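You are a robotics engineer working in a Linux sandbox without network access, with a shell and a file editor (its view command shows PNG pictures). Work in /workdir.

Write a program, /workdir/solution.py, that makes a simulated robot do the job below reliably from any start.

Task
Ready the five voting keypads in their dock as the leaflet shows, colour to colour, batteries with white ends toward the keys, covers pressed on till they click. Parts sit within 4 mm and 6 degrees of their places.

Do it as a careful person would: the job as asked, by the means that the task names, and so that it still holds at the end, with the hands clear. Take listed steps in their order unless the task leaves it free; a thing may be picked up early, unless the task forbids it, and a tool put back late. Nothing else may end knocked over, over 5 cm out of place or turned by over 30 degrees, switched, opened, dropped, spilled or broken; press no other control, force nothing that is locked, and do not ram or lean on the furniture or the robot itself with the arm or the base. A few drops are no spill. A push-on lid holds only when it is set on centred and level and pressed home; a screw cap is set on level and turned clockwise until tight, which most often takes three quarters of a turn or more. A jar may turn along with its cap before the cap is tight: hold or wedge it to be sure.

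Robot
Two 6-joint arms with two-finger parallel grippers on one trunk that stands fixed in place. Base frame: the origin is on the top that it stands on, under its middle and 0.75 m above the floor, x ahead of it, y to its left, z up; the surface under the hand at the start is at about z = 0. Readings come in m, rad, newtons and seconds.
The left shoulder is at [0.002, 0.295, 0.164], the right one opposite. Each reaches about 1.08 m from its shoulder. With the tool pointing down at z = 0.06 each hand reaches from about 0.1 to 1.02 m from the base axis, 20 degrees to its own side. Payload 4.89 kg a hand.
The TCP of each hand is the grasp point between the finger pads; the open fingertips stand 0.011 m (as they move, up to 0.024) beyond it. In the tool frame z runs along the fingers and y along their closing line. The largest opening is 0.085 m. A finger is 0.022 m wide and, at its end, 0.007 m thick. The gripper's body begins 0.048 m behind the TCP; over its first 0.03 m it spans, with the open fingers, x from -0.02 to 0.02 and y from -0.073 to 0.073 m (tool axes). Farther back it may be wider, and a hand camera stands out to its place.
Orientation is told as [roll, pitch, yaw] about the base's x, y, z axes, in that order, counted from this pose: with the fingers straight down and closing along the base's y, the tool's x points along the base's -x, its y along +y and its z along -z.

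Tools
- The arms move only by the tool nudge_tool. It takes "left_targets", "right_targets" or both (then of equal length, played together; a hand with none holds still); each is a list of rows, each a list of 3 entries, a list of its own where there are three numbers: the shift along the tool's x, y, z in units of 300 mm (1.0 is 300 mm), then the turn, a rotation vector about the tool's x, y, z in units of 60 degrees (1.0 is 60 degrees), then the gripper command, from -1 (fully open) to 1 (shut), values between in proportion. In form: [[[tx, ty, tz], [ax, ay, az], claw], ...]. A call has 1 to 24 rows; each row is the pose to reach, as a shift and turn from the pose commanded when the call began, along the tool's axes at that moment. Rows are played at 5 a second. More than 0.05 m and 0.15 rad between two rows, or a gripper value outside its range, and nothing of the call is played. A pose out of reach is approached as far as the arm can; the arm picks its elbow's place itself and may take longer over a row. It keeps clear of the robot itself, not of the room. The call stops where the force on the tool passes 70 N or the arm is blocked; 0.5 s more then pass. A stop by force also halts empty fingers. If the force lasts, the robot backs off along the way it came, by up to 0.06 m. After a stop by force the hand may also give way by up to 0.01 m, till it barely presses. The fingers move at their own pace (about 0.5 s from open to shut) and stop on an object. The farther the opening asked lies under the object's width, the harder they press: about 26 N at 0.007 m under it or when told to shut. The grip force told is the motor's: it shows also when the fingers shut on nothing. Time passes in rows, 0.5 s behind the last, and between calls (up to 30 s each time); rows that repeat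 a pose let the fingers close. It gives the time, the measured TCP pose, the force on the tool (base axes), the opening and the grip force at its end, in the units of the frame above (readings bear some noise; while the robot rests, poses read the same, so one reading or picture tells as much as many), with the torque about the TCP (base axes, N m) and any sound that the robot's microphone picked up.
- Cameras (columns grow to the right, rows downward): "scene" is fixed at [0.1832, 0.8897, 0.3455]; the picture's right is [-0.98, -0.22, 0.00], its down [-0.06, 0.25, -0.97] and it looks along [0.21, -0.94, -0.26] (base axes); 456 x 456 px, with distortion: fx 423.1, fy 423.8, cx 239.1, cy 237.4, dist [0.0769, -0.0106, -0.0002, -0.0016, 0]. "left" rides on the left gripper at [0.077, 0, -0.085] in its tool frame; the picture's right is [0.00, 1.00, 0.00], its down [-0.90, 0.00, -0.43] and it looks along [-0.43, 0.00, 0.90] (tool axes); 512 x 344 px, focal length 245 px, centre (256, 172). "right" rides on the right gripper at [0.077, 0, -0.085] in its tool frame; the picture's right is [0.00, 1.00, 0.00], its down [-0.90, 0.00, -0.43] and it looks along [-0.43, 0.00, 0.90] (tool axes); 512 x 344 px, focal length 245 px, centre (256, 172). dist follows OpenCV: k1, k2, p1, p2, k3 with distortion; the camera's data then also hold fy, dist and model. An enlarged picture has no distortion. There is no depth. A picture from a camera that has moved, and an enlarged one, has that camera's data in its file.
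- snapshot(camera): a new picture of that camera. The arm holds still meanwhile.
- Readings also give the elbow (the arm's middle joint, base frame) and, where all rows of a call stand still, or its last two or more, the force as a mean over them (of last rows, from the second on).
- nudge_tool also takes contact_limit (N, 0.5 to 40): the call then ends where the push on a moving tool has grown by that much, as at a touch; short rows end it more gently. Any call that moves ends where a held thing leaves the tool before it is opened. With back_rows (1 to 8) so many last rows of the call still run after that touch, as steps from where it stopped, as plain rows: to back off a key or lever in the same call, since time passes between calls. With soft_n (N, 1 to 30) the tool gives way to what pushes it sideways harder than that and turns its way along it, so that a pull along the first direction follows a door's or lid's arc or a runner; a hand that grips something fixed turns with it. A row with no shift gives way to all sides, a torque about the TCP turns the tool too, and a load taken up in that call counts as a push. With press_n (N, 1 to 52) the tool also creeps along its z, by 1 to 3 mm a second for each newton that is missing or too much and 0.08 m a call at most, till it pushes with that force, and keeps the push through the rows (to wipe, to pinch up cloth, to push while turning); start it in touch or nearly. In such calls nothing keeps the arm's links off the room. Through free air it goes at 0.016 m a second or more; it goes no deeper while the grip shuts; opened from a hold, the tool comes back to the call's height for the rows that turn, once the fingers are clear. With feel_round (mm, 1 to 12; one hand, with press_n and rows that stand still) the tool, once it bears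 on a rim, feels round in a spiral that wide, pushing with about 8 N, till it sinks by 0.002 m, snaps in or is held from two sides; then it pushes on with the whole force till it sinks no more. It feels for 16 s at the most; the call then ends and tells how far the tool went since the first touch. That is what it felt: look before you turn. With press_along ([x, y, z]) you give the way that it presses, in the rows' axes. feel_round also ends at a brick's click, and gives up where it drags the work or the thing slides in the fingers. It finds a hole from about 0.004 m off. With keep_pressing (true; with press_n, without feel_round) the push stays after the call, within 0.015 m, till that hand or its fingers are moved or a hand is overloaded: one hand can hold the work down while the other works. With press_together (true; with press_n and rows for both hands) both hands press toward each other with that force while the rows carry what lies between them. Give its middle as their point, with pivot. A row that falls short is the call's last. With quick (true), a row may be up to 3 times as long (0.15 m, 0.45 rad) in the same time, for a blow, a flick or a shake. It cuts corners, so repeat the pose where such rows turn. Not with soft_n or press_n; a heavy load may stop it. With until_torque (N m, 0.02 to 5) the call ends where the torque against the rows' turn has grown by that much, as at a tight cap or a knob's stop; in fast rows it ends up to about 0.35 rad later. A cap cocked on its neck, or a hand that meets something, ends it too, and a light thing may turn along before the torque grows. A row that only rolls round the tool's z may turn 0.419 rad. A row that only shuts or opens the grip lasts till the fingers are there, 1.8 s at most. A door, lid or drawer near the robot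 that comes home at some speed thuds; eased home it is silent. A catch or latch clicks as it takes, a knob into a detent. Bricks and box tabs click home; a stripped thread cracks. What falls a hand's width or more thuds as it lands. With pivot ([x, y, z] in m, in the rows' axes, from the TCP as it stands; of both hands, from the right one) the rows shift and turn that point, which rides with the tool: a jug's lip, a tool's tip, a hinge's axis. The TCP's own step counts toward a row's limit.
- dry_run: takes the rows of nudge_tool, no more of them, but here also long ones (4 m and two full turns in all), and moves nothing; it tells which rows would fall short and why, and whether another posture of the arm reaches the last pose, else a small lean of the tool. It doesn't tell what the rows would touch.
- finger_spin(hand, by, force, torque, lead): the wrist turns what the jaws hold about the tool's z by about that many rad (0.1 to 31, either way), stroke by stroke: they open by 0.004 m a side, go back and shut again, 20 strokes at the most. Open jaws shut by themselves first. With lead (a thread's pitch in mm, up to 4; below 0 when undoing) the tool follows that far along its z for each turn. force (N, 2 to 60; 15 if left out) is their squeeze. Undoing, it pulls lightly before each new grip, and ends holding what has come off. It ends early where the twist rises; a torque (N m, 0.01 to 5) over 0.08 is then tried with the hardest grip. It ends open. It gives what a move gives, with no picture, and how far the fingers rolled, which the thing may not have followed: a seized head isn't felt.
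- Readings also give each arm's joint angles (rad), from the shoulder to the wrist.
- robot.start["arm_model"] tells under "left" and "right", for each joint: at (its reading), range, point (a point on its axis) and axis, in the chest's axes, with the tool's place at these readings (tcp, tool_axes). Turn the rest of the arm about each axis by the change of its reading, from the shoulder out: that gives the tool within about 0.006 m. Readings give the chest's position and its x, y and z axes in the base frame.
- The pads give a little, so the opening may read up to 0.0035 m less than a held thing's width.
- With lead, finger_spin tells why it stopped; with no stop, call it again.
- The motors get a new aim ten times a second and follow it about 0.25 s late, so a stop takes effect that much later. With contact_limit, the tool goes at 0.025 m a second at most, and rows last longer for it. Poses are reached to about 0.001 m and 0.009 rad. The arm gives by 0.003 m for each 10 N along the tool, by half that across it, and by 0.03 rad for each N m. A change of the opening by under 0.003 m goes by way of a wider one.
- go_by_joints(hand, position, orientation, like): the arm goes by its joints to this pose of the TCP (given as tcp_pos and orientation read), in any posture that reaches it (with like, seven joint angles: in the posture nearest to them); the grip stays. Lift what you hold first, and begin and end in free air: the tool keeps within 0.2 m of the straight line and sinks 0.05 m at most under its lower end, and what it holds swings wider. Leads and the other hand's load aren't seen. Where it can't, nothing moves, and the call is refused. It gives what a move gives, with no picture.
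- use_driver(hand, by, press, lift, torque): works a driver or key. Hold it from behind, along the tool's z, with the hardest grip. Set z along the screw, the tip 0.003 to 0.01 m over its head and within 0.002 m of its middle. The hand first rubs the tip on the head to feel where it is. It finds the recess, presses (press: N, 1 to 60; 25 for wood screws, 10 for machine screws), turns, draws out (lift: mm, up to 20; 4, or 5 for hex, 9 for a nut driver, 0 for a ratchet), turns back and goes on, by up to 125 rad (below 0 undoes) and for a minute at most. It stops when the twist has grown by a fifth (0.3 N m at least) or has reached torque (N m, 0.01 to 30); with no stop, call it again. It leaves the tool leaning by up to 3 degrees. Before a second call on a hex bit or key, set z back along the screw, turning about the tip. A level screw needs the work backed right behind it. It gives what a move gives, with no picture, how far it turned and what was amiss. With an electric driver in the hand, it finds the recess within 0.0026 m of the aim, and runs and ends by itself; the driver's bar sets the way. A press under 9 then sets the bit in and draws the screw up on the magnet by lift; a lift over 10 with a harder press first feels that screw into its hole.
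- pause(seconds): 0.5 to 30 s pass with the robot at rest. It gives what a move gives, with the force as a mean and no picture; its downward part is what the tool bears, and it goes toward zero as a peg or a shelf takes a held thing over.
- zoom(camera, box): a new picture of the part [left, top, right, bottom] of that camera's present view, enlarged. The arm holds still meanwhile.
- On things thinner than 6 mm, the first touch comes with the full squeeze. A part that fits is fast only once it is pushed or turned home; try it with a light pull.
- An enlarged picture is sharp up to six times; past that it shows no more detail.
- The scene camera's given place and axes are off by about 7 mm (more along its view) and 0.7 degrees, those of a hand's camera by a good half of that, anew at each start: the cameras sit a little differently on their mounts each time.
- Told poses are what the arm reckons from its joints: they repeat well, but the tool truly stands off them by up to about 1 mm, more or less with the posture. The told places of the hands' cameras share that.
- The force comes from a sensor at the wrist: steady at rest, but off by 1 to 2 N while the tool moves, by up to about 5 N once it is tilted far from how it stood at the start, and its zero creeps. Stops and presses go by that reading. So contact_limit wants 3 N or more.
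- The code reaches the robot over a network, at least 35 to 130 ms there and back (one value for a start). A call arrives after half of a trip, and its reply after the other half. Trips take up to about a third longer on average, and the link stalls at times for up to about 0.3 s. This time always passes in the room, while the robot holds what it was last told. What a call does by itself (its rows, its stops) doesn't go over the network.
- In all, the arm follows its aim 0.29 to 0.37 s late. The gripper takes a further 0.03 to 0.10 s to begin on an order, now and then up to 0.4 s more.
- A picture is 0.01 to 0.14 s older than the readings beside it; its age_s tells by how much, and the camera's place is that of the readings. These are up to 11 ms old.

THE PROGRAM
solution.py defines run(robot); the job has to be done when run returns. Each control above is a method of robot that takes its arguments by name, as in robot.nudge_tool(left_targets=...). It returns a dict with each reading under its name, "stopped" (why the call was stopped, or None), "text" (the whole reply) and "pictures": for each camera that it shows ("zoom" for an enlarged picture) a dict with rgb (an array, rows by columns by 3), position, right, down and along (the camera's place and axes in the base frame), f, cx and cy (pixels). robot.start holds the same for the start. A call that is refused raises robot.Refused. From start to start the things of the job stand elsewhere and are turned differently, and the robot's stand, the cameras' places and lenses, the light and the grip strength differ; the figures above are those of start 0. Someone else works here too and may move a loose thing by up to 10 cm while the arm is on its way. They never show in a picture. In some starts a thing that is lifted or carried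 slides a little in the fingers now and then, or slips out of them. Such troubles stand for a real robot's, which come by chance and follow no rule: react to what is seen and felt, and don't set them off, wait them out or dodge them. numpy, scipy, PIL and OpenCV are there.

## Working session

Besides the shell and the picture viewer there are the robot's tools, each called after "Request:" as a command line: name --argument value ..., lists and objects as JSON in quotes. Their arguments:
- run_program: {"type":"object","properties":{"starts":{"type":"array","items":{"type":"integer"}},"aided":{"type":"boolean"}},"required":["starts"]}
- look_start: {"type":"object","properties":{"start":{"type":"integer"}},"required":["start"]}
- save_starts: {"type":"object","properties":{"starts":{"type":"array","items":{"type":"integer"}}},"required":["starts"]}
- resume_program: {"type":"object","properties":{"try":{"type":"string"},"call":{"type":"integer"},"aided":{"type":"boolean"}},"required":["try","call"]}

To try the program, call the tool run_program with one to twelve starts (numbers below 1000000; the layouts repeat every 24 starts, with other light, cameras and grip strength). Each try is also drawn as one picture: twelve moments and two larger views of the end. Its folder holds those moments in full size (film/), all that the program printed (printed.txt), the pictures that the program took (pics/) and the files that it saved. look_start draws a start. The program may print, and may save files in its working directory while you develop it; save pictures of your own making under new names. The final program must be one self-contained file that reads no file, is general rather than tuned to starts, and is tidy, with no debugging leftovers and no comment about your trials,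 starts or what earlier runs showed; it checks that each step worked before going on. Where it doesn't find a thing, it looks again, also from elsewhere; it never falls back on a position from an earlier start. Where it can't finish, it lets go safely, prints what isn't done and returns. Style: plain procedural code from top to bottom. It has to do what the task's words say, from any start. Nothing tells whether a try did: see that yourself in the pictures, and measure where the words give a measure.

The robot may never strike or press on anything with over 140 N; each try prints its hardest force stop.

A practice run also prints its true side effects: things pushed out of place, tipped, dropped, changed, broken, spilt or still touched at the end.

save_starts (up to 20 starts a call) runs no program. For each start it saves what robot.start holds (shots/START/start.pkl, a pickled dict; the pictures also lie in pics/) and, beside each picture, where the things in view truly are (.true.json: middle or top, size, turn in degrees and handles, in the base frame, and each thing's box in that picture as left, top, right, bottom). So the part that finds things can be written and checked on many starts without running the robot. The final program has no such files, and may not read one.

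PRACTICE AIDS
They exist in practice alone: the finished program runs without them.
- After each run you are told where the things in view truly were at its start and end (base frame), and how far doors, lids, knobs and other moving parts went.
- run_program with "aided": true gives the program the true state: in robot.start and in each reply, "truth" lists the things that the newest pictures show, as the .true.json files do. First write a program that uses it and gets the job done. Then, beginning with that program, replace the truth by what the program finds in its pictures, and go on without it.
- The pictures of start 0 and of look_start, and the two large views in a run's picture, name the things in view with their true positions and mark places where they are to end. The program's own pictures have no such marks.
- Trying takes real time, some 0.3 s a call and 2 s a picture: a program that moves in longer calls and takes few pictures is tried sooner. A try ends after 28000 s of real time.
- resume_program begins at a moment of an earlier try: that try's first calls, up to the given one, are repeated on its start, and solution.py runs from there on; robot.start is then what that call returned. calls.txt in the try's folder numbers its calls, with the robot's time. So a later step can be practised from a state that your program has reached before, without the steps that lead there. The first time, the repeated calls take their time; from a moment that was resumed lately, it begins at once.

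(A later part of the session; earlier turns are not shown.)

```bash
cd /workdir && cat src/e_survey.py src/f_pick.py
```

```text
# ---------------------------------------------------------------- getting to know the table

def robot_prisms():
    """The table top, the arms' feet with their shoulders, and the mast that leans back between them."""
    prisms = [TABLE, prism(np.eye(4), 0, 0, 0.12, 0.05), prism(frame((-0.12, 0, 0)), 0.1, 0, 1, 0.03)]
    for arm in world.arms:
        prisms += [prism(level(*arm.foot, 0, 0), 0, 0, 0.03, 0.078), prism(level(*arm.foot, 0, 0), 0, 0, 0.23, 0.062)]
    return prisms


def tall_points(first, second):
    """Corners that show in two views and stand well above the table."""
    grey = [np.uint8(view.value * 250 / view.value.max()) for view in (first, second)]
    here = cv2.goodFeaturesToTrack(grey[0], 700, 0.01, 4, mask=1 - first.hidden)[:, 0]
    guess = np.float32(project(second, on_plane(first, here, 0.1)))
    there, tracked, _ = cv2.calcOpticalFlowPyrLK(*grey, here, guess, winSize=(17, 17), maxLevel=2,
                                                 flags=cv2.OPTFLOW_USE_INITIAL_FLOW)
    lenses = [np.array([[view.f, 0, view.centre[0]], [0, view.f, view.centre[1]], [0, 0, 1]])
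              @ np.linalg.inv(view.pose)[:3] for view in (first, second)]
    points = cv2.triangulatePoints(*lenses, here.T.astype(float), there.T.astype(float)).T
    points = points[:, :3] / points[:, 3:]
    sound = (tracked[:, 0] == 1) & (np.linalg.norm(project(second, points) - there, axis=1) < 1)
    return points[sound & (points[:, 2] > 0.04) & (points[:, 2] < 0.4) & (abs(points[:, :2]) < 1.2).all(axis=1)]


def leaflet_prisms(points):
    """Steps that enclose the sloping sheet on which most of the points lie."""
    best = points[:0]
    for a, b, c in np.random.default_rng(0).choice(points, (300, 3)) if len(points) else ():
        normal = np.cross(b - a, c - a)
        near = abs((points - a) @ normal) < 0.007 * np.linalg.norm(normal)
        if near.sum() > len(best) and abs(normal[2]) < 0.85 * np.linalg.norm(normal):
            best = points[near]
    if len(best) < 30:
        return []
    normal = np.linalg.svd(best - best.mean(axis=0))[2][2]
    normal *= np.sign(normal[2])
    face = level(*best.mean(axis=0)[:2], 0, np.arctan2(-normal[1], -normal[0]))
    run_back = normal[2] / np.hypot(*normal[:2])
    across = np.sort(carry(np.linalg.inv(face), best)[:, 1])[[1, -2]] + (-0.015, 0.015)
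    top = np.sort(best[:, 2])[-2] + 0.025
    back = (top - best[:, 2].mean()) * run_back + 0.05
    prisms = []
    for low in np.arange(0, top, 0.025):
        front = (low - best[:, 2].mean()) * run_back
        prisms.append(prism(face @ frame(((front + back) / 2, across.mean(), 0)),
                            (back - front) / 2, np.ptp(across) / 2, low + 0.025))
    return prisms


def find_leaflet(arm):
    for y, yaw in ((0.08, 0), (-0.1, 0), (0.15, 0.4), (-0.1, -0.4)):
        views = []
        for side in (0.03, -0.03):
            travel(arm, frame((0.4, y + side, 0.4)) @ pointing_down(yaw, -0.5))
            views.append(look(arm))
        prisms = leaflet_prisms(tall_points(*views))
        if prisms:
            return prisms
    return []


def wood_map(views, middle, cell, count):
    """The table from above: 1 where it has the warm colour of the boards, -1 where it is bare."""
    steps = (np.arange(count) - (count - 1) / 2) * cell
    x, y = np.meshgrid(steps + middle[0], steps + middle[1])
    ground = np.c_[x.ravel(), y.ravel(), np.full(x.size, BOARD_Z)]
    warmth, seen = np.zeros(x.size), np.zeros(x.size)
    for view in views:
        pixels = project(view, ground)
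        shown = in_sight(view, pixels)
        u, v = np.round(pixels[shown]).astype(int).T
        warmth[shown] += view.rgb[v, u] @ (1, 1, -2) / (view.rgb[v, u].sum(axis=1) + 1)
        seen[shown] += 1
    warmth /= np.maximum(seen, 1)
    warmth -= np.median(warmth[(seen > 0) & (abs(warmth - 0.04) < 0.12)])
    score = np.interp(warmth, (-0.1, -0.06, 0.03, 0.1, 0.22, 0.28), (-0.2, -1, -1, 1, 1, 0))
    return np.float32(score * (seen > 0)).reshape(x.shape)


def board_prisms(views):
    """The two wooden boards, as the rectangles of their sizes that cover most wood."""
    middle, cell, count = np.array([0.4, 0]), 2 * MM, 700
    wood, prisms = wood_map(views, middle, cell, count), []

    def best_at(degrees, size):
        turn = cv2.getRotationMatrix2D(((count - 1) / 2,) * 2, degrees, 1)
        cover = cv2.blur(cv2.warpAffine(wood, turn, wood.shape), tuple(int(side / cell) | 1 for side in size))
        _, score, _, place = cv2.minMaxLoc(cover)
        return score, degrees, tuple(cv2.invertAffineTransform(turn) @ (*place, 1))

    for size, pegs in BOARDS:
        _, rough, _ = max(best_at(degrees, size) for degrees in range(-90, 90, 4))
        score, degrees, place = max(best_at(rough + change, size) for change in np.arange(-3, 3.1, 0.5))
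        if score > 0.1:
            pose = level(*middle + (np.array(place) - (count - 1) / 2) * cell, 0, np.radians(degrees))
            prisms.append(prism(pose, size[0] / 2, size[1] / 2, BOARD_Z + pegs))
            cv2.fillConvexPoly(wood, np.int32(cv2.boxPoints((place, np.array(size) / cell, degrees))), -1)
    return prisms


def fit_camera(arm, views, dock):
    """Fit the camera's place on the hand and the dock's pose together; returns the pose and its agreement."""
    eye, step = arm.eye, np.zeros(12)
    slack = np.array([4 * MM] * 3 + [0.008] * 3 + [0.02, 0.02, 1 * MM, 0.002, 0.002, 0.1])

    def apply(trial):
        arm.eye = shifted(eye, (trial * slack)[:6])
        for view in views:
            view.pose = view.anchor @ arm.eye
        return shifted(dock, (trial * slack)[6:])

    for reach in np.array([14, 9, 5, 2.5, 1.5, 0.8]) * MM:
        pose = apply(step)
        edges = dock_edges() + (bay_edges() if reach < 2 * MM else [])
        matches = [match_edges(view, pose, edges, reach) for view in views]
        scales = [max(0.25 * reach / pixel_size(view, pose[:3, 3]), 0.5) for view in views]
        step = least_squares(lambda trial: np.r_[robust_gaps(views, apply(trial), matches, scales), trial],
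                             step, method="lm").x
    pose = apply(step)
    return pose, np.median([agreement(view, pose, match) for view, match in zip(views, matches)])


def calibrate(arm):
    """Learn how the camera sits on the hand from views of the dock, near, far and from all sides."""
    take_turn(arm)
    for _ in range(3):
        spot, views = carry(world.dock, (TAG_X / 2, 0, SIZE["dock"][2])), []
        plan = ((0, 0.34, 0), (0, 0.19, 0), (1.6, 0.27, 0.35), (3.1, 0.32, 0), (3.1, 0.2, -0.3), (-1.6, 0.25, -0.35))
        tools = [overlook(arm, spot, distance, pointing_down(yaw_of(world.dock) + yaw + extra, pitch))
                 for yaw, distance, pitch in plan for extra in (0, 0.4, -0.4)]
        choices = [[tool for tool in tools[k:k + 3] if roomy(arm, tool)][:1] for k in range(0, len(tools), 3)]
        for tool in sorted(sum(choices, []), key=lambda tool: station_of(arm, tool)[5]):
            travel(arm, tool, rest=3)
            views.append(look(arm, carry(world.dock, box_corners(-0.1, 0.08, 0.2, 0.018, 0.018))))
        rough = dock_in(views)
        if rough is not None:
            eye = arm.eye
            world.dock, quality = fit_camera(arm, views, rough)
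            if quality > 0.55:
                arm.mount = np.linalg.inv(views[-1].tool) @ views[-1].pose
                return
            arm.eye = eye
        world.dock = find_dock(sweep(arm))
        take_turn(arm)
    raise Setback(f"the {arm.name} camera could not be set by the dock")


def roomy(arm, tool):
    return fits(arm, tool) and clearance(tool, moving_shape(arm), obstacles()) > 0.01


def sweep(arm, shift=0.0):
    """Enlarged views of the arm's half of the table."""
    take_turn(arm)
    arm.opening, views = WIDEST, []
    width, height = arm.picture_size.tolist()
    for x, y, pitch in ((0.36, 0.2, 0.45), (0.54, 0.27, 0.1)):
        travel(arm, frame((x - abs(shift) / 2, arm.side * (y + shift), 0.38)) @ pointing_down(shift, pitch), rest=3)
        for left in (0, round(0.387 * width)):
            views.append(look(arm, box=[left, 0, left + round(0.613 * width), round(0.613 * height)]))
    return views


def move_dock(pose):
    for thing in world.things:
        if thing.seated:
            thing.pose = pose @ np.linalg.inv(world.dock) @ thing.pose
    world.dock = pose


def find_dock(views):
    """Find the dock in these views, or else in new ones from elsewhere."""
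    tries = [(arm, shift) for shift in (0, -0.15, 0.12) for arm in sorted(world.arms, key=lambda arm: arm is world.busy)]
    while (pose := dock_in(views)) is None:
        if not tries:
            raise Setback("the dock is nowhere to be seen")
        views = views + sweep(*tries.pop(0))
    return pose


def still_shows(thing, views):
    """False if a view takes in the whole place of a thing, and no view shows it there."""
    views = [view for view in views if in_sight(view, project(view, around(thing.kind, thing.pose, 4 * MM))).all()]
    return not views or any(refit(view, thing) for view in views)


def refit(view, thing):
    """The thing fitted anew near its known place, or None if it is not there."""
    found = fit_lying(view, thing.kind, thing.colour, thing.pose)
    if found.quality > 0.55 and (thing.kind != "battery" or white_end_shows(view, found.pose) > 0):
        return found
    return None


def take_stock(views):
    """Bring the list of loose things up to date with these views."""
    rough = dock_in(views)
    if rough is not None and np.linalg.norm(offset(world.dock, rough) * (1, 1, 0, 0, 0, 0.15)) > 7 * MM:
        move_dock(fit_pose(views, "dock", None, rough, (5 * MM, 5 * MM, 0.5 * MM, 0.002, 0.002, 0.05), 6 * MM)[0])
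    seated = [thing for thing in world.things if thing.seated]
    found = [thing for view in views for thing in things_in(view) if not any(
        overlap(thing, other) or (thing.kind != "battery" and name_of(thing) == name_of(other)) for other in seated)]
    old = [thing for thing in world.things if not thing.seated
           and not any(overlap(thing, new) and thing.kind == new.kind for new in found) and still_shows(thing, views)]
    for thing in old:
        thing.quality = min(thing.quality, 0.6)
    world.things = seated + distinct(found + old)


def look_round(arm, spot):
    """Take stock of the table round a spot."""
    arm.opening = WIDEST
    facing = heading(arm, *station_of(arm, frame(spot) @ DOWN)[:2])
    tools = [overlook(arm, np.r_[spot[:2], 0], 0.42, pointing_down(facing + yaw, pitch))
             for pitch in (0.15, 0.45, -0.15, 0.7) for yaw in (0, 1.5, -1.5)]
    for tool in [tool for tool in tools if roomy(arm, tool)][:1]:
        travel(arm, tool)
        width, height = arm.picture_size
        take_stock([look(arm, box=np.int32([0.18 * width, 0, 0.82 * width, 0.64 * height]).tolist())])


def learn_table():
    """Find the leaflet, the dock, the boards and the parts, and set both cameras."""
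    left, right = world.arms
    take_turn(right)
    station = station_of(right, right.aim)
    travel(right, tool_at(right, (min(station[0], 0.45), station[1], 0.4, 0, 0, station[5])), rest=0)
    world.fixtures += find_leaflet(right)
    views = sweep(right)
    world.dock = find_dock(views)
    calibrate(right)
    calibrate(left)
    views += sweep(left)
    for view in views:
        view.pose = view.anchor @ view.arm.eye
    world.boards = board_prisms(views)
    take_stock(views)


# ---------------------------------------------------------------- picking up

TIP_HEIGHT = {"keypad": 11 * MM, "cover": 2.6 * MM, "battery": 2.6 * MM}
HOLDS = {"keypad": (12, 22, 35, 52, -20, -50), "cover": (0, 10, -10, 19, -19), "battery": (0, 7, -7, 14, -14)}
HOVER = 0.07


def grips(kind):
    """Ways to hold a thing, the plainest first. Only from a plain hold can it be set in its place."""
    ways = [(x * MM, 0, 0, abs(x - HOLDS[kind][0]) / 12) for x in HOLDS[kind]]
    if kind != "keypad":
        ways += [(0, y * MM, np.pi / 2, 1.5 + abs(y) / 8) for y in (0, 5, -5)]
    found = []
    for (x, y, yaw, cost), flip, tilt, extra in product(ways, (0, np.pi), (0, 0.2, -0.2, 0.4, -0.4, 0.6, -0.6), (0, 1.7)):
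        width = SIZE[kind][0 if yaw else 1]
        plain = not (yaw or tilt) and (kind != "keypad" or 0 < x < 0.04)
        low = TIP_HEIGHT[kind] + extra * MM if plain or kind != "keypad" else (4 + 4 * extra) * MM
        pad = np.clip(-tilt / 0.6, -1, 1) * 6 * MM
        lift = low + (11 * MM - abs(pad)) * abs(np.sin(tilt))
        tool = frame((x, y, lift)) @ pointing_down(yaw + flip, tilt) @ frame((-pad, 0, -tip_length(width)))
        found.append(SimpleNamespace(tool=tool, width=width, plain=plain,
                                     cost=cost + 6 * abs(tilt) + flip / 10 + extra / 5))
    return sorted(found, key=lambda grip: grip.cost)


def hover_over(tool):
    return tool @ frame((0, 0, -HOVER))


def room_at(tool, width, prisms):
    """How much room the hand has round a thing at best, and at which opening."""
    shut = min(clearance(pose, hand_shape(width), prisms) for pose in (tool, hover_over(tool)))
    return max((min(shut, clearance(tool, hand_shape(width + 2 * gap), prisms), gap), width + 2 * gap)
               for gap in (7 * MM, 5 * MM, 3 * MM))


def best_plan(thing, pose, seat, limit=np.inf):
    """The cheapest way under limit to take up a thing that lies at pose, or None."""
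    best, prisms = None, obstacles(thing)
    for grip, arm in product(world.grips[thing.kind], world.arms):
        cost = grip.cost + (0 if grip.plain else 6) + (0 if arm is world.busy else 1.2)
        tool = pose @ grip.tool
        if cost >= limit or not (fits(arm, tool) and fits(arm, hover_over(tool))):
            continue
        room, opening = room_at(tool, grip.width, prisms)
        cost += max(5 - room / MM, 0) ** 2 / 2
        if room > 0 and cost < limit:
            direct = grip.plain and can_set(arm, seat, grip)
            cost += 6 if grip.plain and not direct else 0
            if cost < limit:
                limit, best = cost, SimpleNamespace(arm=arm, thing=thing, seat=seat, grip=grip, opening=opening,
                                                    room=room, direct=direct, cost=cost)
    return best


def pick(plan):
    """Take up a thing. Returns False, with nothing touched, where the plan needs to be made anew."""
    arm, thing, grip = plan.arm, plan.thing, plan.grip
    take_turn(arm)
    arm.opening, tool = plan.opening, thing.pose @ grip.tool
    world.spot = thing.pose[:3, 3]
    if not approach(arm, hover_over(tool), tool):
        return False
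    found = refit(look(arm, around(thing.kind, thing.pose, 0.025)), thing)
    if found is None:
        world.things = [other for other in world.things if other is not thing]
        raise Setback(f"the {name_of(thing)} is not where it was")
    thing.pose, tool = found.pose, found.pose @ grip.tool
    if not within_reach(arm, tool) or room_at(tool, grip.width, obstacles(thing))[0] < min(plan.room - MM, 2.5 * MM):
        return False
    above = SIZE[thing.kind][2] - TIP_HEIGHT[thing.kind] + 6 * MM
    home_in(arm, tool @ frame((0, 0, -above)), np.clip(plan.room / 3, 0.4 * MM, 1.2 * MM))
    width = set_fingers(arm, SHUT) if feel_way(arm, tool, 6) < 2.5 * MM else 0
    if not -4.5 * MM < width - grip.width < 2.5 * MM:
        world.balked.append((arm, tool))
        set_fingers(arm, plan.opening)
        straight(arm, hover_over(tool), rest=0)
        raise Setback(f"the {name_of(thing)} was not gripped")
    slip = offset(tool, tool_pose(arm))
    in_hand = frame((-slip[0], 0, -slip[2])) @ np.linalg.inv(grip.tool)
    arm.load = SimpleNamespace(thing=thing, width=width, in_hand=in_hand)
    straight(arm, raised(arm.aim, HOVER), rest=0)
    return True


def approach(arm, goal, beyond):
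    """Travel to goal if the robot agrees that it can get there and on to the pose beyond."""
    way = route(arm, arm.aim, goal)
    near_robot = min(np.linalg.norm(pose[:2, 3] - post) for pose in (goal, beyond)
                     for post in [(0, 0)] + [each.foot for each in world.arms]) < 0.28
    if way and near_robot:
        if len(way) > 14:
            follow(arm, way[:-12], rest=0)
            way = way[-12:]
        if not feasible(arm, way + line(goal, beyond)):
            way = None
    if way is None:
        world.balked.append((arm, beyond))
        return False
    follow(arm, way, rest=3)
    return True


def check_hold(arm):
    """Raise a setback if the thing has left the fingers."""
    thing = arm.load.thing
    if abs(reading(arm, "grip_width") - arm.load.width) > 5 * MM:
        raise Setback(f"the {name_of(thing)} slipped out")


def see_load(arm):
    """Measure how the thing sits between the fingers, where it may have slid or tipped."""
    check_hold(arm)
    load = arm.load
    kind, colour = load.thing.kind, load.thing.colour
    view = look(arm, around(kind, tool_pose(arm) @ load.in_hand, 0.012))
    slack = (3 * MM, 0.4 * MM, 1.2 * MM, 1e-4 if kind == "battery" else 0.01, 0.05, 0.008)
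    pose, quality = fit_pose([view], kind, colour, view.tool @ load.in_hand, slack, 2.5 * MM)
    if quality < SURE[kind]:
        pads = frame((0, 0, tip_length(load.width) - 4 * MM))
        for along, down, pitch in product((0, 5, -5, 11, -11), (0, 4), (0, 0.15, -0.15, 0.3, -0.3)):
            slid = pads @ frame((along * MM, 0, down * MM), (0, pitch, 0)) @ np.linalg.inv(pads)
            other = fit_pose([view], kind, colour, view.tool @ slid @ load.in_hand, slack, 4 * MM)
            if other[1] > quality + 0.04:
                pose, quality = other
    if quality < SURE[kind] - 0.25:
        raise Setback(f"the {name_of(load.thing)} does not show between the fingers")
    load.in_hand = np.linalg.inv(view.tool) @ pose


def let_go(arm, pose):
    """Open just enough to free the thing, which now lies at pose."""
    thing = arm.load.thing
    set_fingers(arm, arm.load.width + 9 * MM)
    thing.pose, arm.load = pose, None


def free_spots(arm):
    """Level places with room all round where the arm can put down what it holds, the nearest first."""
    thing, prisms = arm.load.thing, obstacles(arm.load.thing)
    half_x, half_y, _ = SIZE[thing.kind] / 2
    outline = np.array([(x, y, 2 * MM, 0) for x in np.linspace(-half_x, half_x, 9) for y in (-half_y, 0, half_y)])
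    now = arm.aim @ arm.load.in_hand
    places = sorted(product(np.arange(0.15, 0.62, 0.025), np.arange(-0.42, 0.42, 0.025)),
                    key=lambda place: np.linalg.norm(place - now[:2, 3]))
    for place in places:
        height = BOARD_Z * (level_gaps(np.array([place]), np.array(world.boards + [TABLE]))[:-1] < 0).any()
        if clearance(frame((*place, height)), np.array([(0, 0, 2 * MM, 0)]), prisms) < half_y + 0.01:
            continue
        for turn in np.radians([0, 30, -30, 60, -60, 90, -90, 135, -135, 180]):
            pose = level(*place, height, yaw_of(now) + turn)
            tool = pose @ np.linalg.inv(arm.load.in_hand)
            if (clearance(pose, outline, prisms) > 0.01 and fits(arm, tool) and fits(arm, raised(tool, HOVER))
                    and clearance(raised(tool, 3 * MM), hand_shape(arm.load.width + 0.01), prisms) > 4 * MM
                    and not resting(thing.kind, pose)[1]):
                yield pose, tool


def set_aside(arm, seat=None):
    """Put the held thing down; given its seat, where it can be taken up with a plain grip."""
    thing = arm.load.thing
    for pose, tool in free_spots(arm):
        if seat and best_plan(thing, pose, seat, 3) is None or not approach(arm, raised(tool, HOVER), tool):
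            continue
        world.spot = pose[:3, 3]
        check_hold(arm)
        straight(arm, raised(tool, 0.018), rest=0)
        feel_way(arm, raised(tool, -3 * MM), 4)
        let_go(arm, pose)
        straight(arm, raised(arm.aim, HOVER), rest=0)
        return
    raise Setback(f"there is no room to put the {name_of(thing)} down")
```

```bash
cd /workdir && cat src/g_place.py src/z_run.py dev/logger.py dev/trace.py dev/off.py mk.sh show.py
```

```text
# ---------------------------------------------------------------- setting in

ENTRY = {"keypad": 9.5 * MM, "cover": 4.2 * MM, "battery": 4 * MM}


def docked(colour):
    """The keypad that sits in the bay of this colour, or None."""
    return next(seat.thing for seat in world.seats if seat.kind == "keypad" and seat.colour == colour)


def bay_pose(colour):
    return world.dock @ frame((BAY_X, BAY_Y[colour], BAY_FLOOR))


def seat_pose(seat):
    """Where a part is to end: in the bay of a colour, or on the keypad in that bay."""
    if seat.kind == "keypad":
        return bay_pose(seat.colour)
    height = SHOULDER_Z if seat.kind == "cover" else WELL_FLOOR
    return docked(seat.colour).pose @ frame((WELL_X, seat.side * SLOT_Y, height))


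def release_pose(seat, in_hand):
    """The tool pose at which a part is let go. A battery drops in, as the fingers stay above the rim."""
    tool = seat_pose(seat) @ np.linalg.inv(in_hand)
    if seat.kind == "battery":
        tips = carry(np.linalg.inv(docked(seat.colour).pose) @ tool, hand_shape(2 * BATTERY_R)[:, :3])
        tool = raised(tool, NECK_Z + 1.2 * MM - tips[:, 2].min())
    return tool


def lookout_for(arm, seat, tool):
    """A pose, turned like tool, from which the seat shows past the thing in the hand."""
    bay = bay_pose(seat.colour)
    if seat.kind != "keypad":
        return overlook(arm, carry(bay, (-0.012, 0, NECK_Z)), 0.16, tool)
    from_tags = tool[:3, 0] @ bay[:3, 0] < 0
    return overlook(arm, carry(bay, (TAG_X - BAY_X + 0.04 * from_tags, 0, 0.01)), 0.175, tool)


def can_set(arm, seat, grip):
    tool = release_pose(seat, np.linalg.inv(grip.tool))
    return fits(arm, tool) and fits(arm, lookout_for(arm, seat, tool))


def see_dock(arm, colour):
    """Measure the dock anew round one bay."""
    view = look(arm, carry(bay_pose(colour), box_corners(-0.095, 0, 0.115, 0.01, 0.01)))
    hide(view, around("keypad", view.tool @ arm.load.in_hand, 3 * MM))
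    for thing in world.things:
        if thing.seated and thing.kind == "keypad":
            hide(view, carry(thing.pose, box_corners(-0.069, 0.071, 0.028, 0.009, SHOULDER_Z)))
            hide(view, carry(thing.pose, box_corners(-0.003, 0.071, 0.028, 0.009, 0.028)))
    slack = (3 * MM, 3 * MM, 0.7 * MM, 0.002, 0.002, 0.01)
    pose, quality = fit_pose([view], "empty dock", None, world.dock, slack, 2.5 * MM)
    if quality < 0.5:
        raise Setback("the dock is not where it was")
    move_dock(pose)


def see_keypad(arm, colour):
    """Measure a keypad in the dock anew; returns the view."""
    keypad = docked(colour)
    view = look(arm, around("keypad", keypad.pose, 8 * MM))
    if arm.load:
        hide(view, around(arm.load.thing.kind, view.tool @ arm.load.in_hand, 2 * MM))
    slack = (2 * MM, 2 * MM, 0.7 * MM, 0.003, 0.003, 0.02)
    pose, quality = fit_pose([view], "keypad", colour, keypad.pose, slack, 2.5 * MM)
    if quality < 0.45:
        raise Setback(f"the {colour} keypad is not where it was")
    keypad.pose = pose
    return view


def lower_in(arm, seat):
    """Line the held part up with its seat and lower it; returns whether it went all the way in."""
    see_load(arm)
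    (see_dock if seat.kind == "keypad" else see_keypad)(arm, seat.colour)
    goal = release_pose(seat, arm.load.in_hand)
    follow(arm, line(arm.aim, raised(goal, 0.035), 0.03), rest=0)
    home_in(arm, raised(goal, ENTRY[seat.kind] + 2.5 * MM), 0.45 * MM)
    check_hold(arm)
    arm.snapped = False
    feel_way(arm, raised(goal, 0 if seat.kind == "battery" else -2 * MM), 5)
    if seat.kind != "battery" and tool_pose(arm)[2, 3] - goal[2, 3] > 2.2 * MM:
        press(arm, 10, feel_round=3)
    if seat.kind == "cover" and tool_pose(arm)[2, 3] - goal[2, 3] < 2.6 * MM:
        press(arm, 16)
    check_hold(arm)
    return tool_pose(arm)[2, 3] - goal[2, 3] < 1.8 * MM


def push_home(arm, seat, loose_top, home_top):
    """Press a part home with the shut fingertips; the heights count from the keypad's underside."""
    keypad = docked(seat.colour).pose
    flip = np.pi * (arm.aim[:3, 0] @ keypad[:3, 0] > 0)

    def tips_at(height):
        return keypad @ frame((WELL_X, seat.side * SLOT_Y, height + tip_length(SHUT))) @ pointing_down(flip)

    def tip_height():
        return tool_pose(arm)[2, 3] - tip_length(SHUT) - keypad[2, 3]

    straight(arm, raised(arm.aim, 0.014), rest=0)
    arm.opening = SHUT
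    straight(arm, tips_at(loose_top + 9 * MM), rest=2)
    feel_way(arm, tips_at(home_top - 1 * MM), 3)
    if tip_height() > loose_top + 2.5 * MM:
        return False
    if tip_height() > home_top - 0.5 * MM or not arm.snapped:
        press(arm, 14)
    return arm.snapped and abs(tip_height() - home_top) < 2.2 * MM


def set_in(arm, seat):
    """Bring the held part to its seat and make it fast there."""
    thing = arm.load.thing
    world.spot = seat_pose(seat)[:3, 3]
    for _ in range(3):
        goal = release_pose(seat, arm.load.in_hand)
        if not approach(arm, lookout_for(arm, seat, goal), goal):
            return set_aside(arm, seat)
        if lower_in(arm, seat):
            break
        straight(arm, raised(arm.aim, 0.04), rest=0)
    else:
        raise Setback(f"the {name_of(thing)} does not go in")
    let_go(arm, seat_pose(seat))
    fast = True
    if seat.kind == "battery":
        fast = push_home(arm, seat, 23.5 * MM, 17.6 * MM)
    elif seat.kind == "cover" and not arm.snapped:
        fast = push_home(arm, seat, 27.5 * MM, 25.5 * MM)
    straight(arm, raised(arm.aim, 0.055), rest=0)
    if not fast:
        raise Setback(f"the {name_of(thing)} did not click in")
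    thing.seated, seat.thing = True, thing


# ---------------------------------------------------------------- the job

def is_ready(seat):
    """Whether all that goes under this seat is in place."""
    under = {"keypad": (), "battery": ("keypad",), "cover": ("keypad", "battery")}[seat.kind]
    return all(other.thing for other in world.seats if other.colour == seat.colour and other.kind in under)


def next_plan(seats):
    """The easiest next move toward filling one of these seats, or None."""
    best = None
    for seat, thing in product(seats, world.things):
        if thing.kind == seat.kind and not thing.seated and thing.colour in (seat.colour, "teal"):
            best = best_plan(thing, thing.pose, seat, best.cost if best else 8) or best
    for seat, thing in product(seats, world.things) if best is None else ():
        if thing.kind == seat.kind and not thing.seated and thing.colour in (seat.colour, "teal"):
            best = best_plan(thing, thing.pose, seat, best.cost if best else np.inf) or best
    return best


def recover():
    """After a setback, get the working hand free and up, and see what lies where."""
    arm = world.busy
    if arm.load and abs(reading(arm, "grip_width") - arm.load.width) > 5 * MM:
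        world.things = [thing for thing in world.things if thing is not arm.load.thing]
        world.spot, arm.load = tool_pose(arm)[:3, 3], None
    if arm.aim[2, 3] < 0.09:
        straight(arm, raised(arm.aim, 0.1 - arm.aim[2, 3]), rest=0)
    spot = world.spot
    if arm.load:
        set_aside(arm)
    look_round(arm, spot)


def fill(seats):
    """Carry out one step of the leaflet."""
    shifts, troubled = [0, -0.1, 0.1], False
    for _ in range(40):
        waiting = [seat for seat in seats if seat.thing is None and is_ready(seat)]
        if not waiting:
            return
        try:
            if troubled:
                troubled = False
                recover()
            plan = next_plan(waiting[:1] if waiting[0].kind == "battery" else waiting)
            if plan is None:
                if not shifts:
                    return
                shift = shifts.pop(0)
                take_stock([view for arm in sorted(world.arms, key=lambda arm: arm is not world.busy)
                            for view in sweep(arm, shift)])
            elif pick(plan):
                (set_in if plan.direct else set_aside)(plan.arm, plan.seat)
        except Setback as setback:
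            print(f"Setback: {setback}.")
            troubled = True


def run(robot):
    world.robot, world.reply = robot, robot.start
    world.arms = [make_arm("left", 1), make_arm("right", -1)]
    world.fixtures, world.boards, world.things, world.balked, world.dock = robot_prisms(), [], [], [], None
    world.grips = {kind: grips(kind) for kind in HOLDS}
    steps = [[SimpleNamespace(kind=kind, colour=colour, side=side, thing=None) for colour in COLOURS]
             for kind, side in (("keypad", 0), ("battery", 1), ("battery", -1), ("cover", 0))]
    world.seats = sum(steps, [])
    try:
        learn_table()
        for seats in steps:
            fill(seats)
        straight(world.busy, raised(world.busy.aim, 0.1))
    except Setback as setback:
        print(f"Gave up: {setback}.")
    undone = [f"{seat.kind} for the {seat.colour} bay" for seat in world.seats if seat.thing is None]
    print("Not done: " + ", ".join(undone) + "." if undone else "All five keypads are ready in their dock.")


# ======== dev only
import pickle, time, traceback, sys
np.set_printoptions(precision=2, suppress=True, linewidth=200)
LOG=[]; NOTES=[]
def note(*a):
    s=' '.join(str(x) for x in a); NOTES.append('[%d] '%len(LOG)+s)
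def mm(T): 
    return '(%.1f %.1f %.1f|%.1f %.1f %.1f)'%(*T[:3,3]*1000,*np.degrees(Rotation.from_matrix(T[:3,:3]).as_euler('xyz')))
class Proxy:
    def __init__(s,r): s._r=r; s.start=r.start; s.Refused=r.Refused
    def __getattr__(s,n):
        f=getattr(s._r,n)
        def g(**k):
            r=f(**k); LOG.append((n,k,r))
            if r.get('heard') or (r.get('stopped') and 'as much as was asked' not in r['stopped']):
                note('   stop/sound:',r['stopped'],r.get('heard'))
            return r
        return g
def logged(main):
    def run(robot):
        t=time.time()
        try: main(Proxy(robot))
        except Exception: note(traceback.format_exc()); print(traceback.format_exc()[-600:])
        finally:
            pickle.dump((robot.start,LOG),open('log.pkl','wb')); open('notes.txt','w').write('\n'.join(NOTES)+'\n')
            print('real %.0f s, calls %d'%(time.time()-t,len(LOG)))
    return run
_print=print
def print(*a): note('PRINT',*a); _print(*a)
def wrap_(name,before=None,after=None):
    f=globals()[name]
    def g(*a,**k):
        c=before(*a,**k) if before else None
        r=f(*a,**k)
        if after: after(r,c,*a,**k)
        return r
    globals()[name]=g
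LAST={}
wrap_('fit_pose',after=lambda r,c,*a,**k:LAST.update(q=r[1]))
wrap_('pick',lambda p:(note('PICK',name_of(p.thing),'->',p.seat.colour,p.seat.side,p.arm.name,'cost %.1f room %.1f'%(p.cost,p.room*1000),'direct' if p.direct else 'FETCH',mm(p.thing.pose),'grip',mm(p.grip.tool)),p.thing.pose)[1],
      lambda r,c,p:note('  picked',r,offset(c,p.thing.pose)*1000,'q %.2f'%LAST['q'],'w %.1f'%(p.arm.load.width*1000) if r else ''))
wrap_('see_load',lambda arm:arm.load.in_hand,lambda r,c,arm:note('  inhand',offset(c,arm.load.in_hand)*1000,'q %.2f'%LAST['q']))
wrap_('see_dock',lambda *a:world.dock,lambda r,c,*a:note('  dock',offset(c,world.dock)*1000,'q %.2f'%LAST['q']))
wrap_('see_keypad',lambda a,col:docked(col).pose,lambda r,c,a,col:note('  keypad',offset(c,docked(col).pose)*1000,'q %.2f'%LAST['q']))
wrap_('feel_way',after=lambda r,c,arm,goal,lim:note('   felt',offset(goal,tool_pose(arm))*1000,reading(arm,'contact_force'),'tipz %.1f'%(1000*(tool_pose(arm)[2,3]-tip_length(reading(arm,'grip_width')))),'touch' if world.reply['stopped'] else '',world.reply.get('heard','')))
wrap_('press',lambda arm,*a,**k:tool_pose(arm),lambda r,c,arm,f,**k:note('   press',f,k,offset(c,tool_pose(arm))*1000,reading(arm,'contact_force'),'tipz %.1f'%(1000*(tool_pose(arm)[2,3]-tip_length(reading(arm,'grip_width')))),world.reply.get('heard',''),world.reply['text'].split('\n')[-1] if k else ''))
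wrap_('lower_in',after=lambda r,c,*a:note('  lowered',r))
wrap_('set_aside',lambda *a:note('ASIDE'),lambda r,c,*a:note('  aside at',world.spot))
wrap_('feasible',after=lambda r,c,*a:r or note('  DRY',LOG[-1][2]['text'][:260]))
wrap_('take_stock',after=lambda r,c,v:note('STOCK',[sum(t.kind==k for t in world.things) for k in ('keypad','battery','cover')],'dock',mm(world.dock)))
wrap_('calibrate',lambda arm:arm.eye,lambda r,c,arm:note('CAL',arm.name,offset(c,arm.eye)*1000,mm(world.dock)))
wrap_('find_leaflet',after=lambda r,c,arm:note('LEAFLET',np.round(r[0],3).tolist() if r else None,len(r)))
run=logged(run)
import sys,pickle,json,time,glob
exec(''.join(open(f).read() for f in sorted(glob.glob('/workdir/src/[a-y]_*.py'))))
np.set_printoptions(precision=3,suppress=True,linewidth=200)
def told(p):
    T=np.eye(4); T[:3,:3]=Rotation.from_matrix(np.array([p['right'],p['down'],p['along']]).T).as_matrix(); T[:3,3]=p['position']; return T
def truth(s):
    th={}
    for c in ['scene','left','right']:
        for t in json.load(open(f'/workdir/shots/{s%24}/pics/000_{c}.true.json'))['things']: th[(t['name'],tuple(t['centre']))]=t
    return list(th.values())
def canvas(view,gain=1.5,sc=1):
    return cv2.resize(np.clip(view.rgb*gain,0,255).astype(np.uint8),None,fx=sc,fy=sc,interpolation=cv2.INTER_CUBIC)
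def paint(im,view,kind,colour,pose,text='',col=(255,0,255)):
    sc=im.shape[1]/view.hue.shape[1]
    for sh,rows in edges_of(kind,colour,view,pose):
        px=project(view,carry(pose,rows[:,:3]))
        for q in (px[in_sight(view,px)]+.5)*sc-.5: cv2.circle(im,tuple(np.round(q*16).astype(int).tolist()),12,col,-1,cv2.LINE_AA,4)
    if text: cv2.putText(im,text,tuple((project(view,carry(pose,(.025,0,.01)))*sc).astype(int).tolist()),0,.4,(255,255,0),1)
class End(Exception): pass
class Replay:
    class Refused(Exception): pass
    def __init__(s,d,upto=None):
        s.start,s.log=pickle.load(open(d+'/log.pkl','rb')); s.i=0; s.upto=upto or len(s.log)
    def __getattr__(s,n):
        def g(**k):
            if s.i>=s.upto: raise End()
            m,kk,r=s.log[s.i]; s.i+=1
            if m!=n: raise End('diverged at %d: %s vs %s'%(s.i-1,m,n))
            return r
        return g
def mm(T): 
    return '(%.1f %.1f %.1f|%.1f %.1f %.1f)'%(*T[:3,3]*1000,*np.degrees(Rotation.from_matrix(T[:3,:3]).as_euler('xyz')))
def pics(d):
    st,L=pickle.load(open(d+'/log.pkl','rb'))
    return [(i,list(r['pictures'].values())[0]) for i,(n,k,r) in enumerate(L) if n in('zoom','snapshot')]
def sheet(ims,cols,out='/workdir/tmp/a.png',sc=1):
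    ims=list(ims)
    while len(ims)%cols: ims.append(ims[0]*0)
    im=np.vstack([np.hstack(ims[i:i+cols]) for i in range(0,len(ims),cols)])[...,::-1]
    cv2.imwrite(out,im if sc==1 else cv2.resize(im,None,fx=sc,fy=sc,interpolation=cv2.INTER_AREA if sc<1 else cv2.INTER_CUBIC))
def label(im,t):
    im=np.ascontiguousarray(im); cv2.putText(im,str(t),(4,16),0,.55,(0,255,255),2); return im
#!/bin/sh
# mk.sh [dev files...] : builds solution.py
cd /workdir; cat src/[a-z]_*.py "$@" > solution.py; python3 -m py_compile solution.py && rm -rf __pycache__
# show.py RUN_DIR cols scale call-indices|a:b
exec(open('/workdir/dev/off.py').read())
P=pics(sys.argv[1]); want=[]
for a in sys.argv[4:]:
    want+=list(range(*map(int,a.split(':')))) if ':' in a else [int(a)]
sheet([label(np.clip(p['rgb']*(125/p['rgb'].mean()),0,255).astype(np.uint8),i) for i,p in P if i in want or not want],int(sys.argv[2]),sc=float(sys.argv[3]))
```

```bash
cd /workdir && ./mk.sh dev/logger.py dev/trace.py && wc -l solution.py
```

```text
1490 solution.py
```

Request:
run_program --starts '[51,52,53]'

```text
start 51: the program ran to its end; ended at 837 s after 499 calls; force stops 0; side effects: none; picture: runs/014_start51/film.png
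truly, at the start (base frame, m): keypad dock middle [0.34, 0.07, 0.009], turned -90.0 degrees; voting keypad middle [0.525, 0.097, 0.013], turned -126.0 degrees; voting keypad middle [0.145, 0.244, 0.013], turned 84.0 degrees; voting keypad middle [0.534, 0.301, 0.022], turned -82.0 degrees; voting keypad middle [0.319, 0.368, 0.021], turned -88.0 degrees; voting keypad middle [0.391, 0.371, 0.021], turned -88.0 degrees; battery middle [0.578, -0.117, 0.007], turned -155.0 degrees; battery middle [0.189, 0.09, 0.007], turned -77.0 degrees; battery cover middle [0.336, -0.334, 0.013], turned -90.0 degrees; battery middle [0.655, -0.177, 0.007], turned -170.0 degrees; battery middle [0.443, -0.181, 0.015], turned -157.0 degrees; battery cover middle [0.557, -0.188, 0.013], turned -108.0 degrees; battery middle [0.583, -0.039, 0.007], turned -161.0 degrees; battery middle [0.475, -0.28, 0.015], turned 101.0 degrees; battery cover middle [0.408, -0.334, 0.013], turned -90.0 degrees; battery middle [0.359, -0.21, 0.015], turned -1.0 degrees
truly, at the end (base frame, m): keypad dock middle [0.333, 0.068, 0.009], turned -91.0 degrees; voting keypad middle [0.342, 0.216, 0.021], turned -1.0 degrees; voting keypad middle [0.341, 0.142, 0.021], turned -1.0 degrees; voting keypad middle [0.339, 0.068, 0.021], turned -1.0 degrees; voting keypad middle [0.338, -0.006, 0.021], turned -1.0 degrees; voting keypad middle [0.338, -0.079, 0.021], turned -1.0 degrees; battery middle [0.304, 0.004, 0.02], turned 0.0 degrees; battery cover middle [0.308, 0.216, 0.029], turned 179.0 degrees; battery middle [0.305, 0.059, 0.02], turned -1.0 degrees; battery cover middle [0.307, 0.142, 0.029], turned 180.0 degrees; battery middle [0.304, -0.069, 0.02], turned -1.0 degrees; battery cover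 middle [0.305, 0.069, 0.029], turned 179.0 degrees; battery middle [0.304, -0.015, 0.02], turned -1.0 degrees; battery cover middle [0.362, -0.066, 0.039], turned -113.0 degrees; battery cover middle [0.304, -0.079, 0.029], turned -1.0 degrees
Setback: the dock is not where it was.
Setback: the right arm was held up.
Not done: cover for the blue bay.
real 929 s, calls 499

start 52: the program ran to its end; ended at 3654 s after 2639 calls; force stops 0; side effects: none; picture: runs/014_start52/film.png
truly, at the start (base frame, m): keypad dock middle [0.34, 0.07, 0.009], turned -90.0 degrees; voting keypad middle [0.48, 0.365, 0.021], turned -90.0 degrees; voting keypad middle [0.164, 0.196, 0.013], turned 82.0 degrees; voting keypad middle [0.519, 0.21, 0.013], turned 23.0 degrees; voting keypad middle [0.336, 0.365, 0.021], turned -90.0 degrees; voting keypad middle [0.408, 0.365, 0.021], turned -90.0 degrees; battery middle [0.531, -0.448, 0.007], turned 34.0 degrees; battery middle [0.181, 0.091, 0.007], turned 180.0 degrees; battery cover middle [0.419, -0.465, 0.005], turned 176.0 degrees; battery middle [0.651, -0.3, 0.007], turned 55.0 degrees; battery middle [0.311, -0.299, 0.015], turned -81.0 degrees; battery cover middle [0.599, -0.215, 0.011], turned -67.0 degrees; battery middle [0.573, -0.305, 0.015], turned -39.0 degrees; battery middle [0.156, -0.037, 0.007], turned -14.0 degrees; battery cover middle [0.531, -0.084, 0.005], turned 28.0 degrees; battery middle [0.639, -0.381, 0.007], turned 50.0 degrees
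truly, at the end (base frame, m): keypad dock middle [0.34, 0.068, 0.009], turned -87.0 degrees; voting keypad middle [0.34, 0.217, 0.021], turned 3.0 degrees; voting keypad middle [0.343, 0.142, 0.021], turned 3.0 degrees; voting keypad middle [0.347, 0.069, 0.021], turned 3.0 degrees; voting keypad middle [0.351, -0.005, 0.021], turned 3.0 degrees; voting keypad middle [0.355, -0.079, 0.021], turned 3.0 degrees; battery middle [0.309, 0.15, 0.02], turned 3.0 degrees; battery middle [0.226, 0.156, 0.007], turned 92.0 degrees; battery cover middle [0.306, 0.215, 0.029], turned 3.0 degrees; battery middle [0.304, 0.172, 0.025], turned 3.0 degrees; battery middle [0.311, 0.141, 0.03], turned 3.0 degrees; battery cover middle [0.599, -0.215, 0.011], turned -67.0 degrees; battery middle [0.573, -0.305, 0.015], turned -39.0 degrees; battery middle [0.306, 0.205, 0.02], turned 3.0 degrees; battery cover middle [0.531, -0.084, 0.005], turned 28.0 degrees; battery middle [0.31, 0.131, 0.02], turned 3.0 degrees
 room to put the battery down.
Setback: there is no room to put the battery down.
Setback: there is no room to put the battery down.
Setback: there is no room to put the battery down.
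Setback: there is no room to put the battery down.
Setback: there is no room to put the battery down.
Setback: there is no room to put the battery down.
Setback: there is no room to put the battery down.
Setback: there is no room to put the battery down.
Setback: there is no room to put the battery down.
Setback: there is no room to put the battery down.
Setback: there is no room to put the battery down.
Setback: there is no room to put the battery down.
Setback: there is no room to put the battery down.
Setback: the battery is not where it was.
Setback: the battery is not where it was.
Setback: the battery does not go in.
Setback: the battery does not go in.
Setback: the battery does not go in.
Setback: the battery does not go in.
Setback: the battery does not go in.
Setback: the battery does not go in.
Setback: the battery does not go in.
Setback: the battery does not go in.
Setback: the battery does not go in.
Setback: the battery does not go in.
Setback: the battery does not go in.
Setback: the battery does not go in.
Setback: the battery does not go in.
Setback: the battery does not go in.
Setback: the battery does not go in.
Setback: the battery does not go in.
Setback: the battery does not go in.
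Setback: the battery does not go in.
Setback: the battery does not go in.
Setback: the battery does not go in.
Setback: the battery does not go in.
Setback: the battery does not go in.
Setback: the battery does not go in.
Setback: the battery does not go in.
Setback: the battery does not go in.
Setback: the battery does not go in.
Setback: the battery does not go in.
Setback: the battery does not go in.
Setback: the battery does not go in.
Setback: the battery does not go in.
Setback: the battery does not go in.
Setback: the battery does not go in.
Setback: the battery does not go in.
Setback: the battery does not go in.
Setback: the battery does not go in.
Setback: the battery does not go in.
Setback: the battery does not go in.
Not done: battery for the yellow bay, battery for the green bay, battery for the blue bay, battery for the orange bay, battery for the yellow bay, battery for the green bay, battery for the blue bay, battery for the orange bay, cover for the yellow bay, cover for the green bay, cover for the blue bay, cover for the orange bay.
real 4536 s, calls 2639

start 53: the program ran to its end; ended at 1343 s after 862 calls; force stops 0; side effects: none; picture: runs/014_start53/film.png
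truly, at the start (base frame, m): keypad dock middle [0.34, 0.07, 0.009], turned -90.0 degrees; voting keypad middle [0.454, 0.369, 0.021], turned -84.0 degrees; voting keypad middle [0.254, 0.409, 0.021], turned -103.0 degrees; voting keypad middle [0.635, 0.358, 0.018], turned -24.0 degrees; voting keypad middle [0.337, 0.358, 0.021], turned -88.0 degrees; voting keypad middle [0.173, 0.194, 0.013], turned -78.0 degrees; battery middle [0.532, -0.132, 0.007], turned -175.0 degrees; battery middle [0.652, -0.284, 0.007], turned -169.0 degrees; battery cover middle [0.403, -0.326, 0.013], turned -14.0 degrees; battery middle [0.319, -0.299, 0.015], turned 24.0 degrees; battery middle [0.524, 0.123, 0.007], turned -158.0 degrees; battery cover middle [0.315, -0.454, 0.005], turned -98.0 degrees; battery middle [0.492, -0.072, 0.007], turned 80.0 degrees; battery middle [0.39, -0.444, 0.007], turned 59.0 degrees; battery cover middle [0.153, -0.211, 0.005], turned -81.0 degrees; battery middle [0.216, 0.003, 0.007], turned -68.0 degrees
truly, at the end (base frame, m): keypad dock middle [0.332, 0.068, 0.009], turned -90.0 degrees; voting keypad middle [0.34, 0.216, 0.021], turned 0.0 degrees; voting keypad middle [0.339, 0.142, 0.021], turned 0.0 degrees; voting keypad middle [0.339, 0.068, 0.021], turned 0.0 degrees; voting keypad middle [0.339, -0.007, 0.021], turned 0.0 degrees; voting keypad middle [0.34, -0.081, 0.021], turned 0.0 degrees; battery middle [0.306, -0.09, 0.02], turned 1.0 degrees; battery cover middle [0.306, 0.216, 0.029], turned -180.0 degrees; battery middle [0.305, -0.016, 0.02], turned 0.0 degrees; battery middle [0.306, -0.071, 0.02], turned 1.0 degrees; battery middle [0.305, 0.003, 0.02], turned 0.0 degrees; battery cover middle [0.305, 0.068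, 0.029], turned 180.0 degrees; battery cover middle [0.305, -0.007, 0.029], turned 180.0 degrees; battery middle [0.305, 0.133, 0.02], turned 0.0 degrees; battery middle [0.305, 0.077, 0.02], turned 0.0 degrees; battery cover middle [0.306, -0.081, 0.029], turned -180.0 degrees
Setback: the dock is not where it was.
Setback: the dock is not where it was.
Setback: the dock is not where it was.
Setback: the dock is not where it was.
Setback: the dock is not where it was.
Setback: the dock is not where it was.
Setback: the dock is not where it was.
Setback: the dock is not where it was.
Setback: the dock is not where it was.
Setback: the dock is not where it was.
Setback: the dock is not where it was.
Setback: the dock is not where it was.
Setback: the dock is not where it was.
Setback: the dock is not where it was.
Setback: the dock is not where it was.
Setback: the dock is not where it was.
Setback: the dock is not where it was.
Setback: the dock is not where it was.
Setback: the dock is not where it was.
Setback: the dock is not where it was.
Setback: the dock is not where it was.
Setback: the dock is not where it was.
Setback: the left arm was held up.
All five keypads are ready in their dock.
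real 1553 s, calls 862
```

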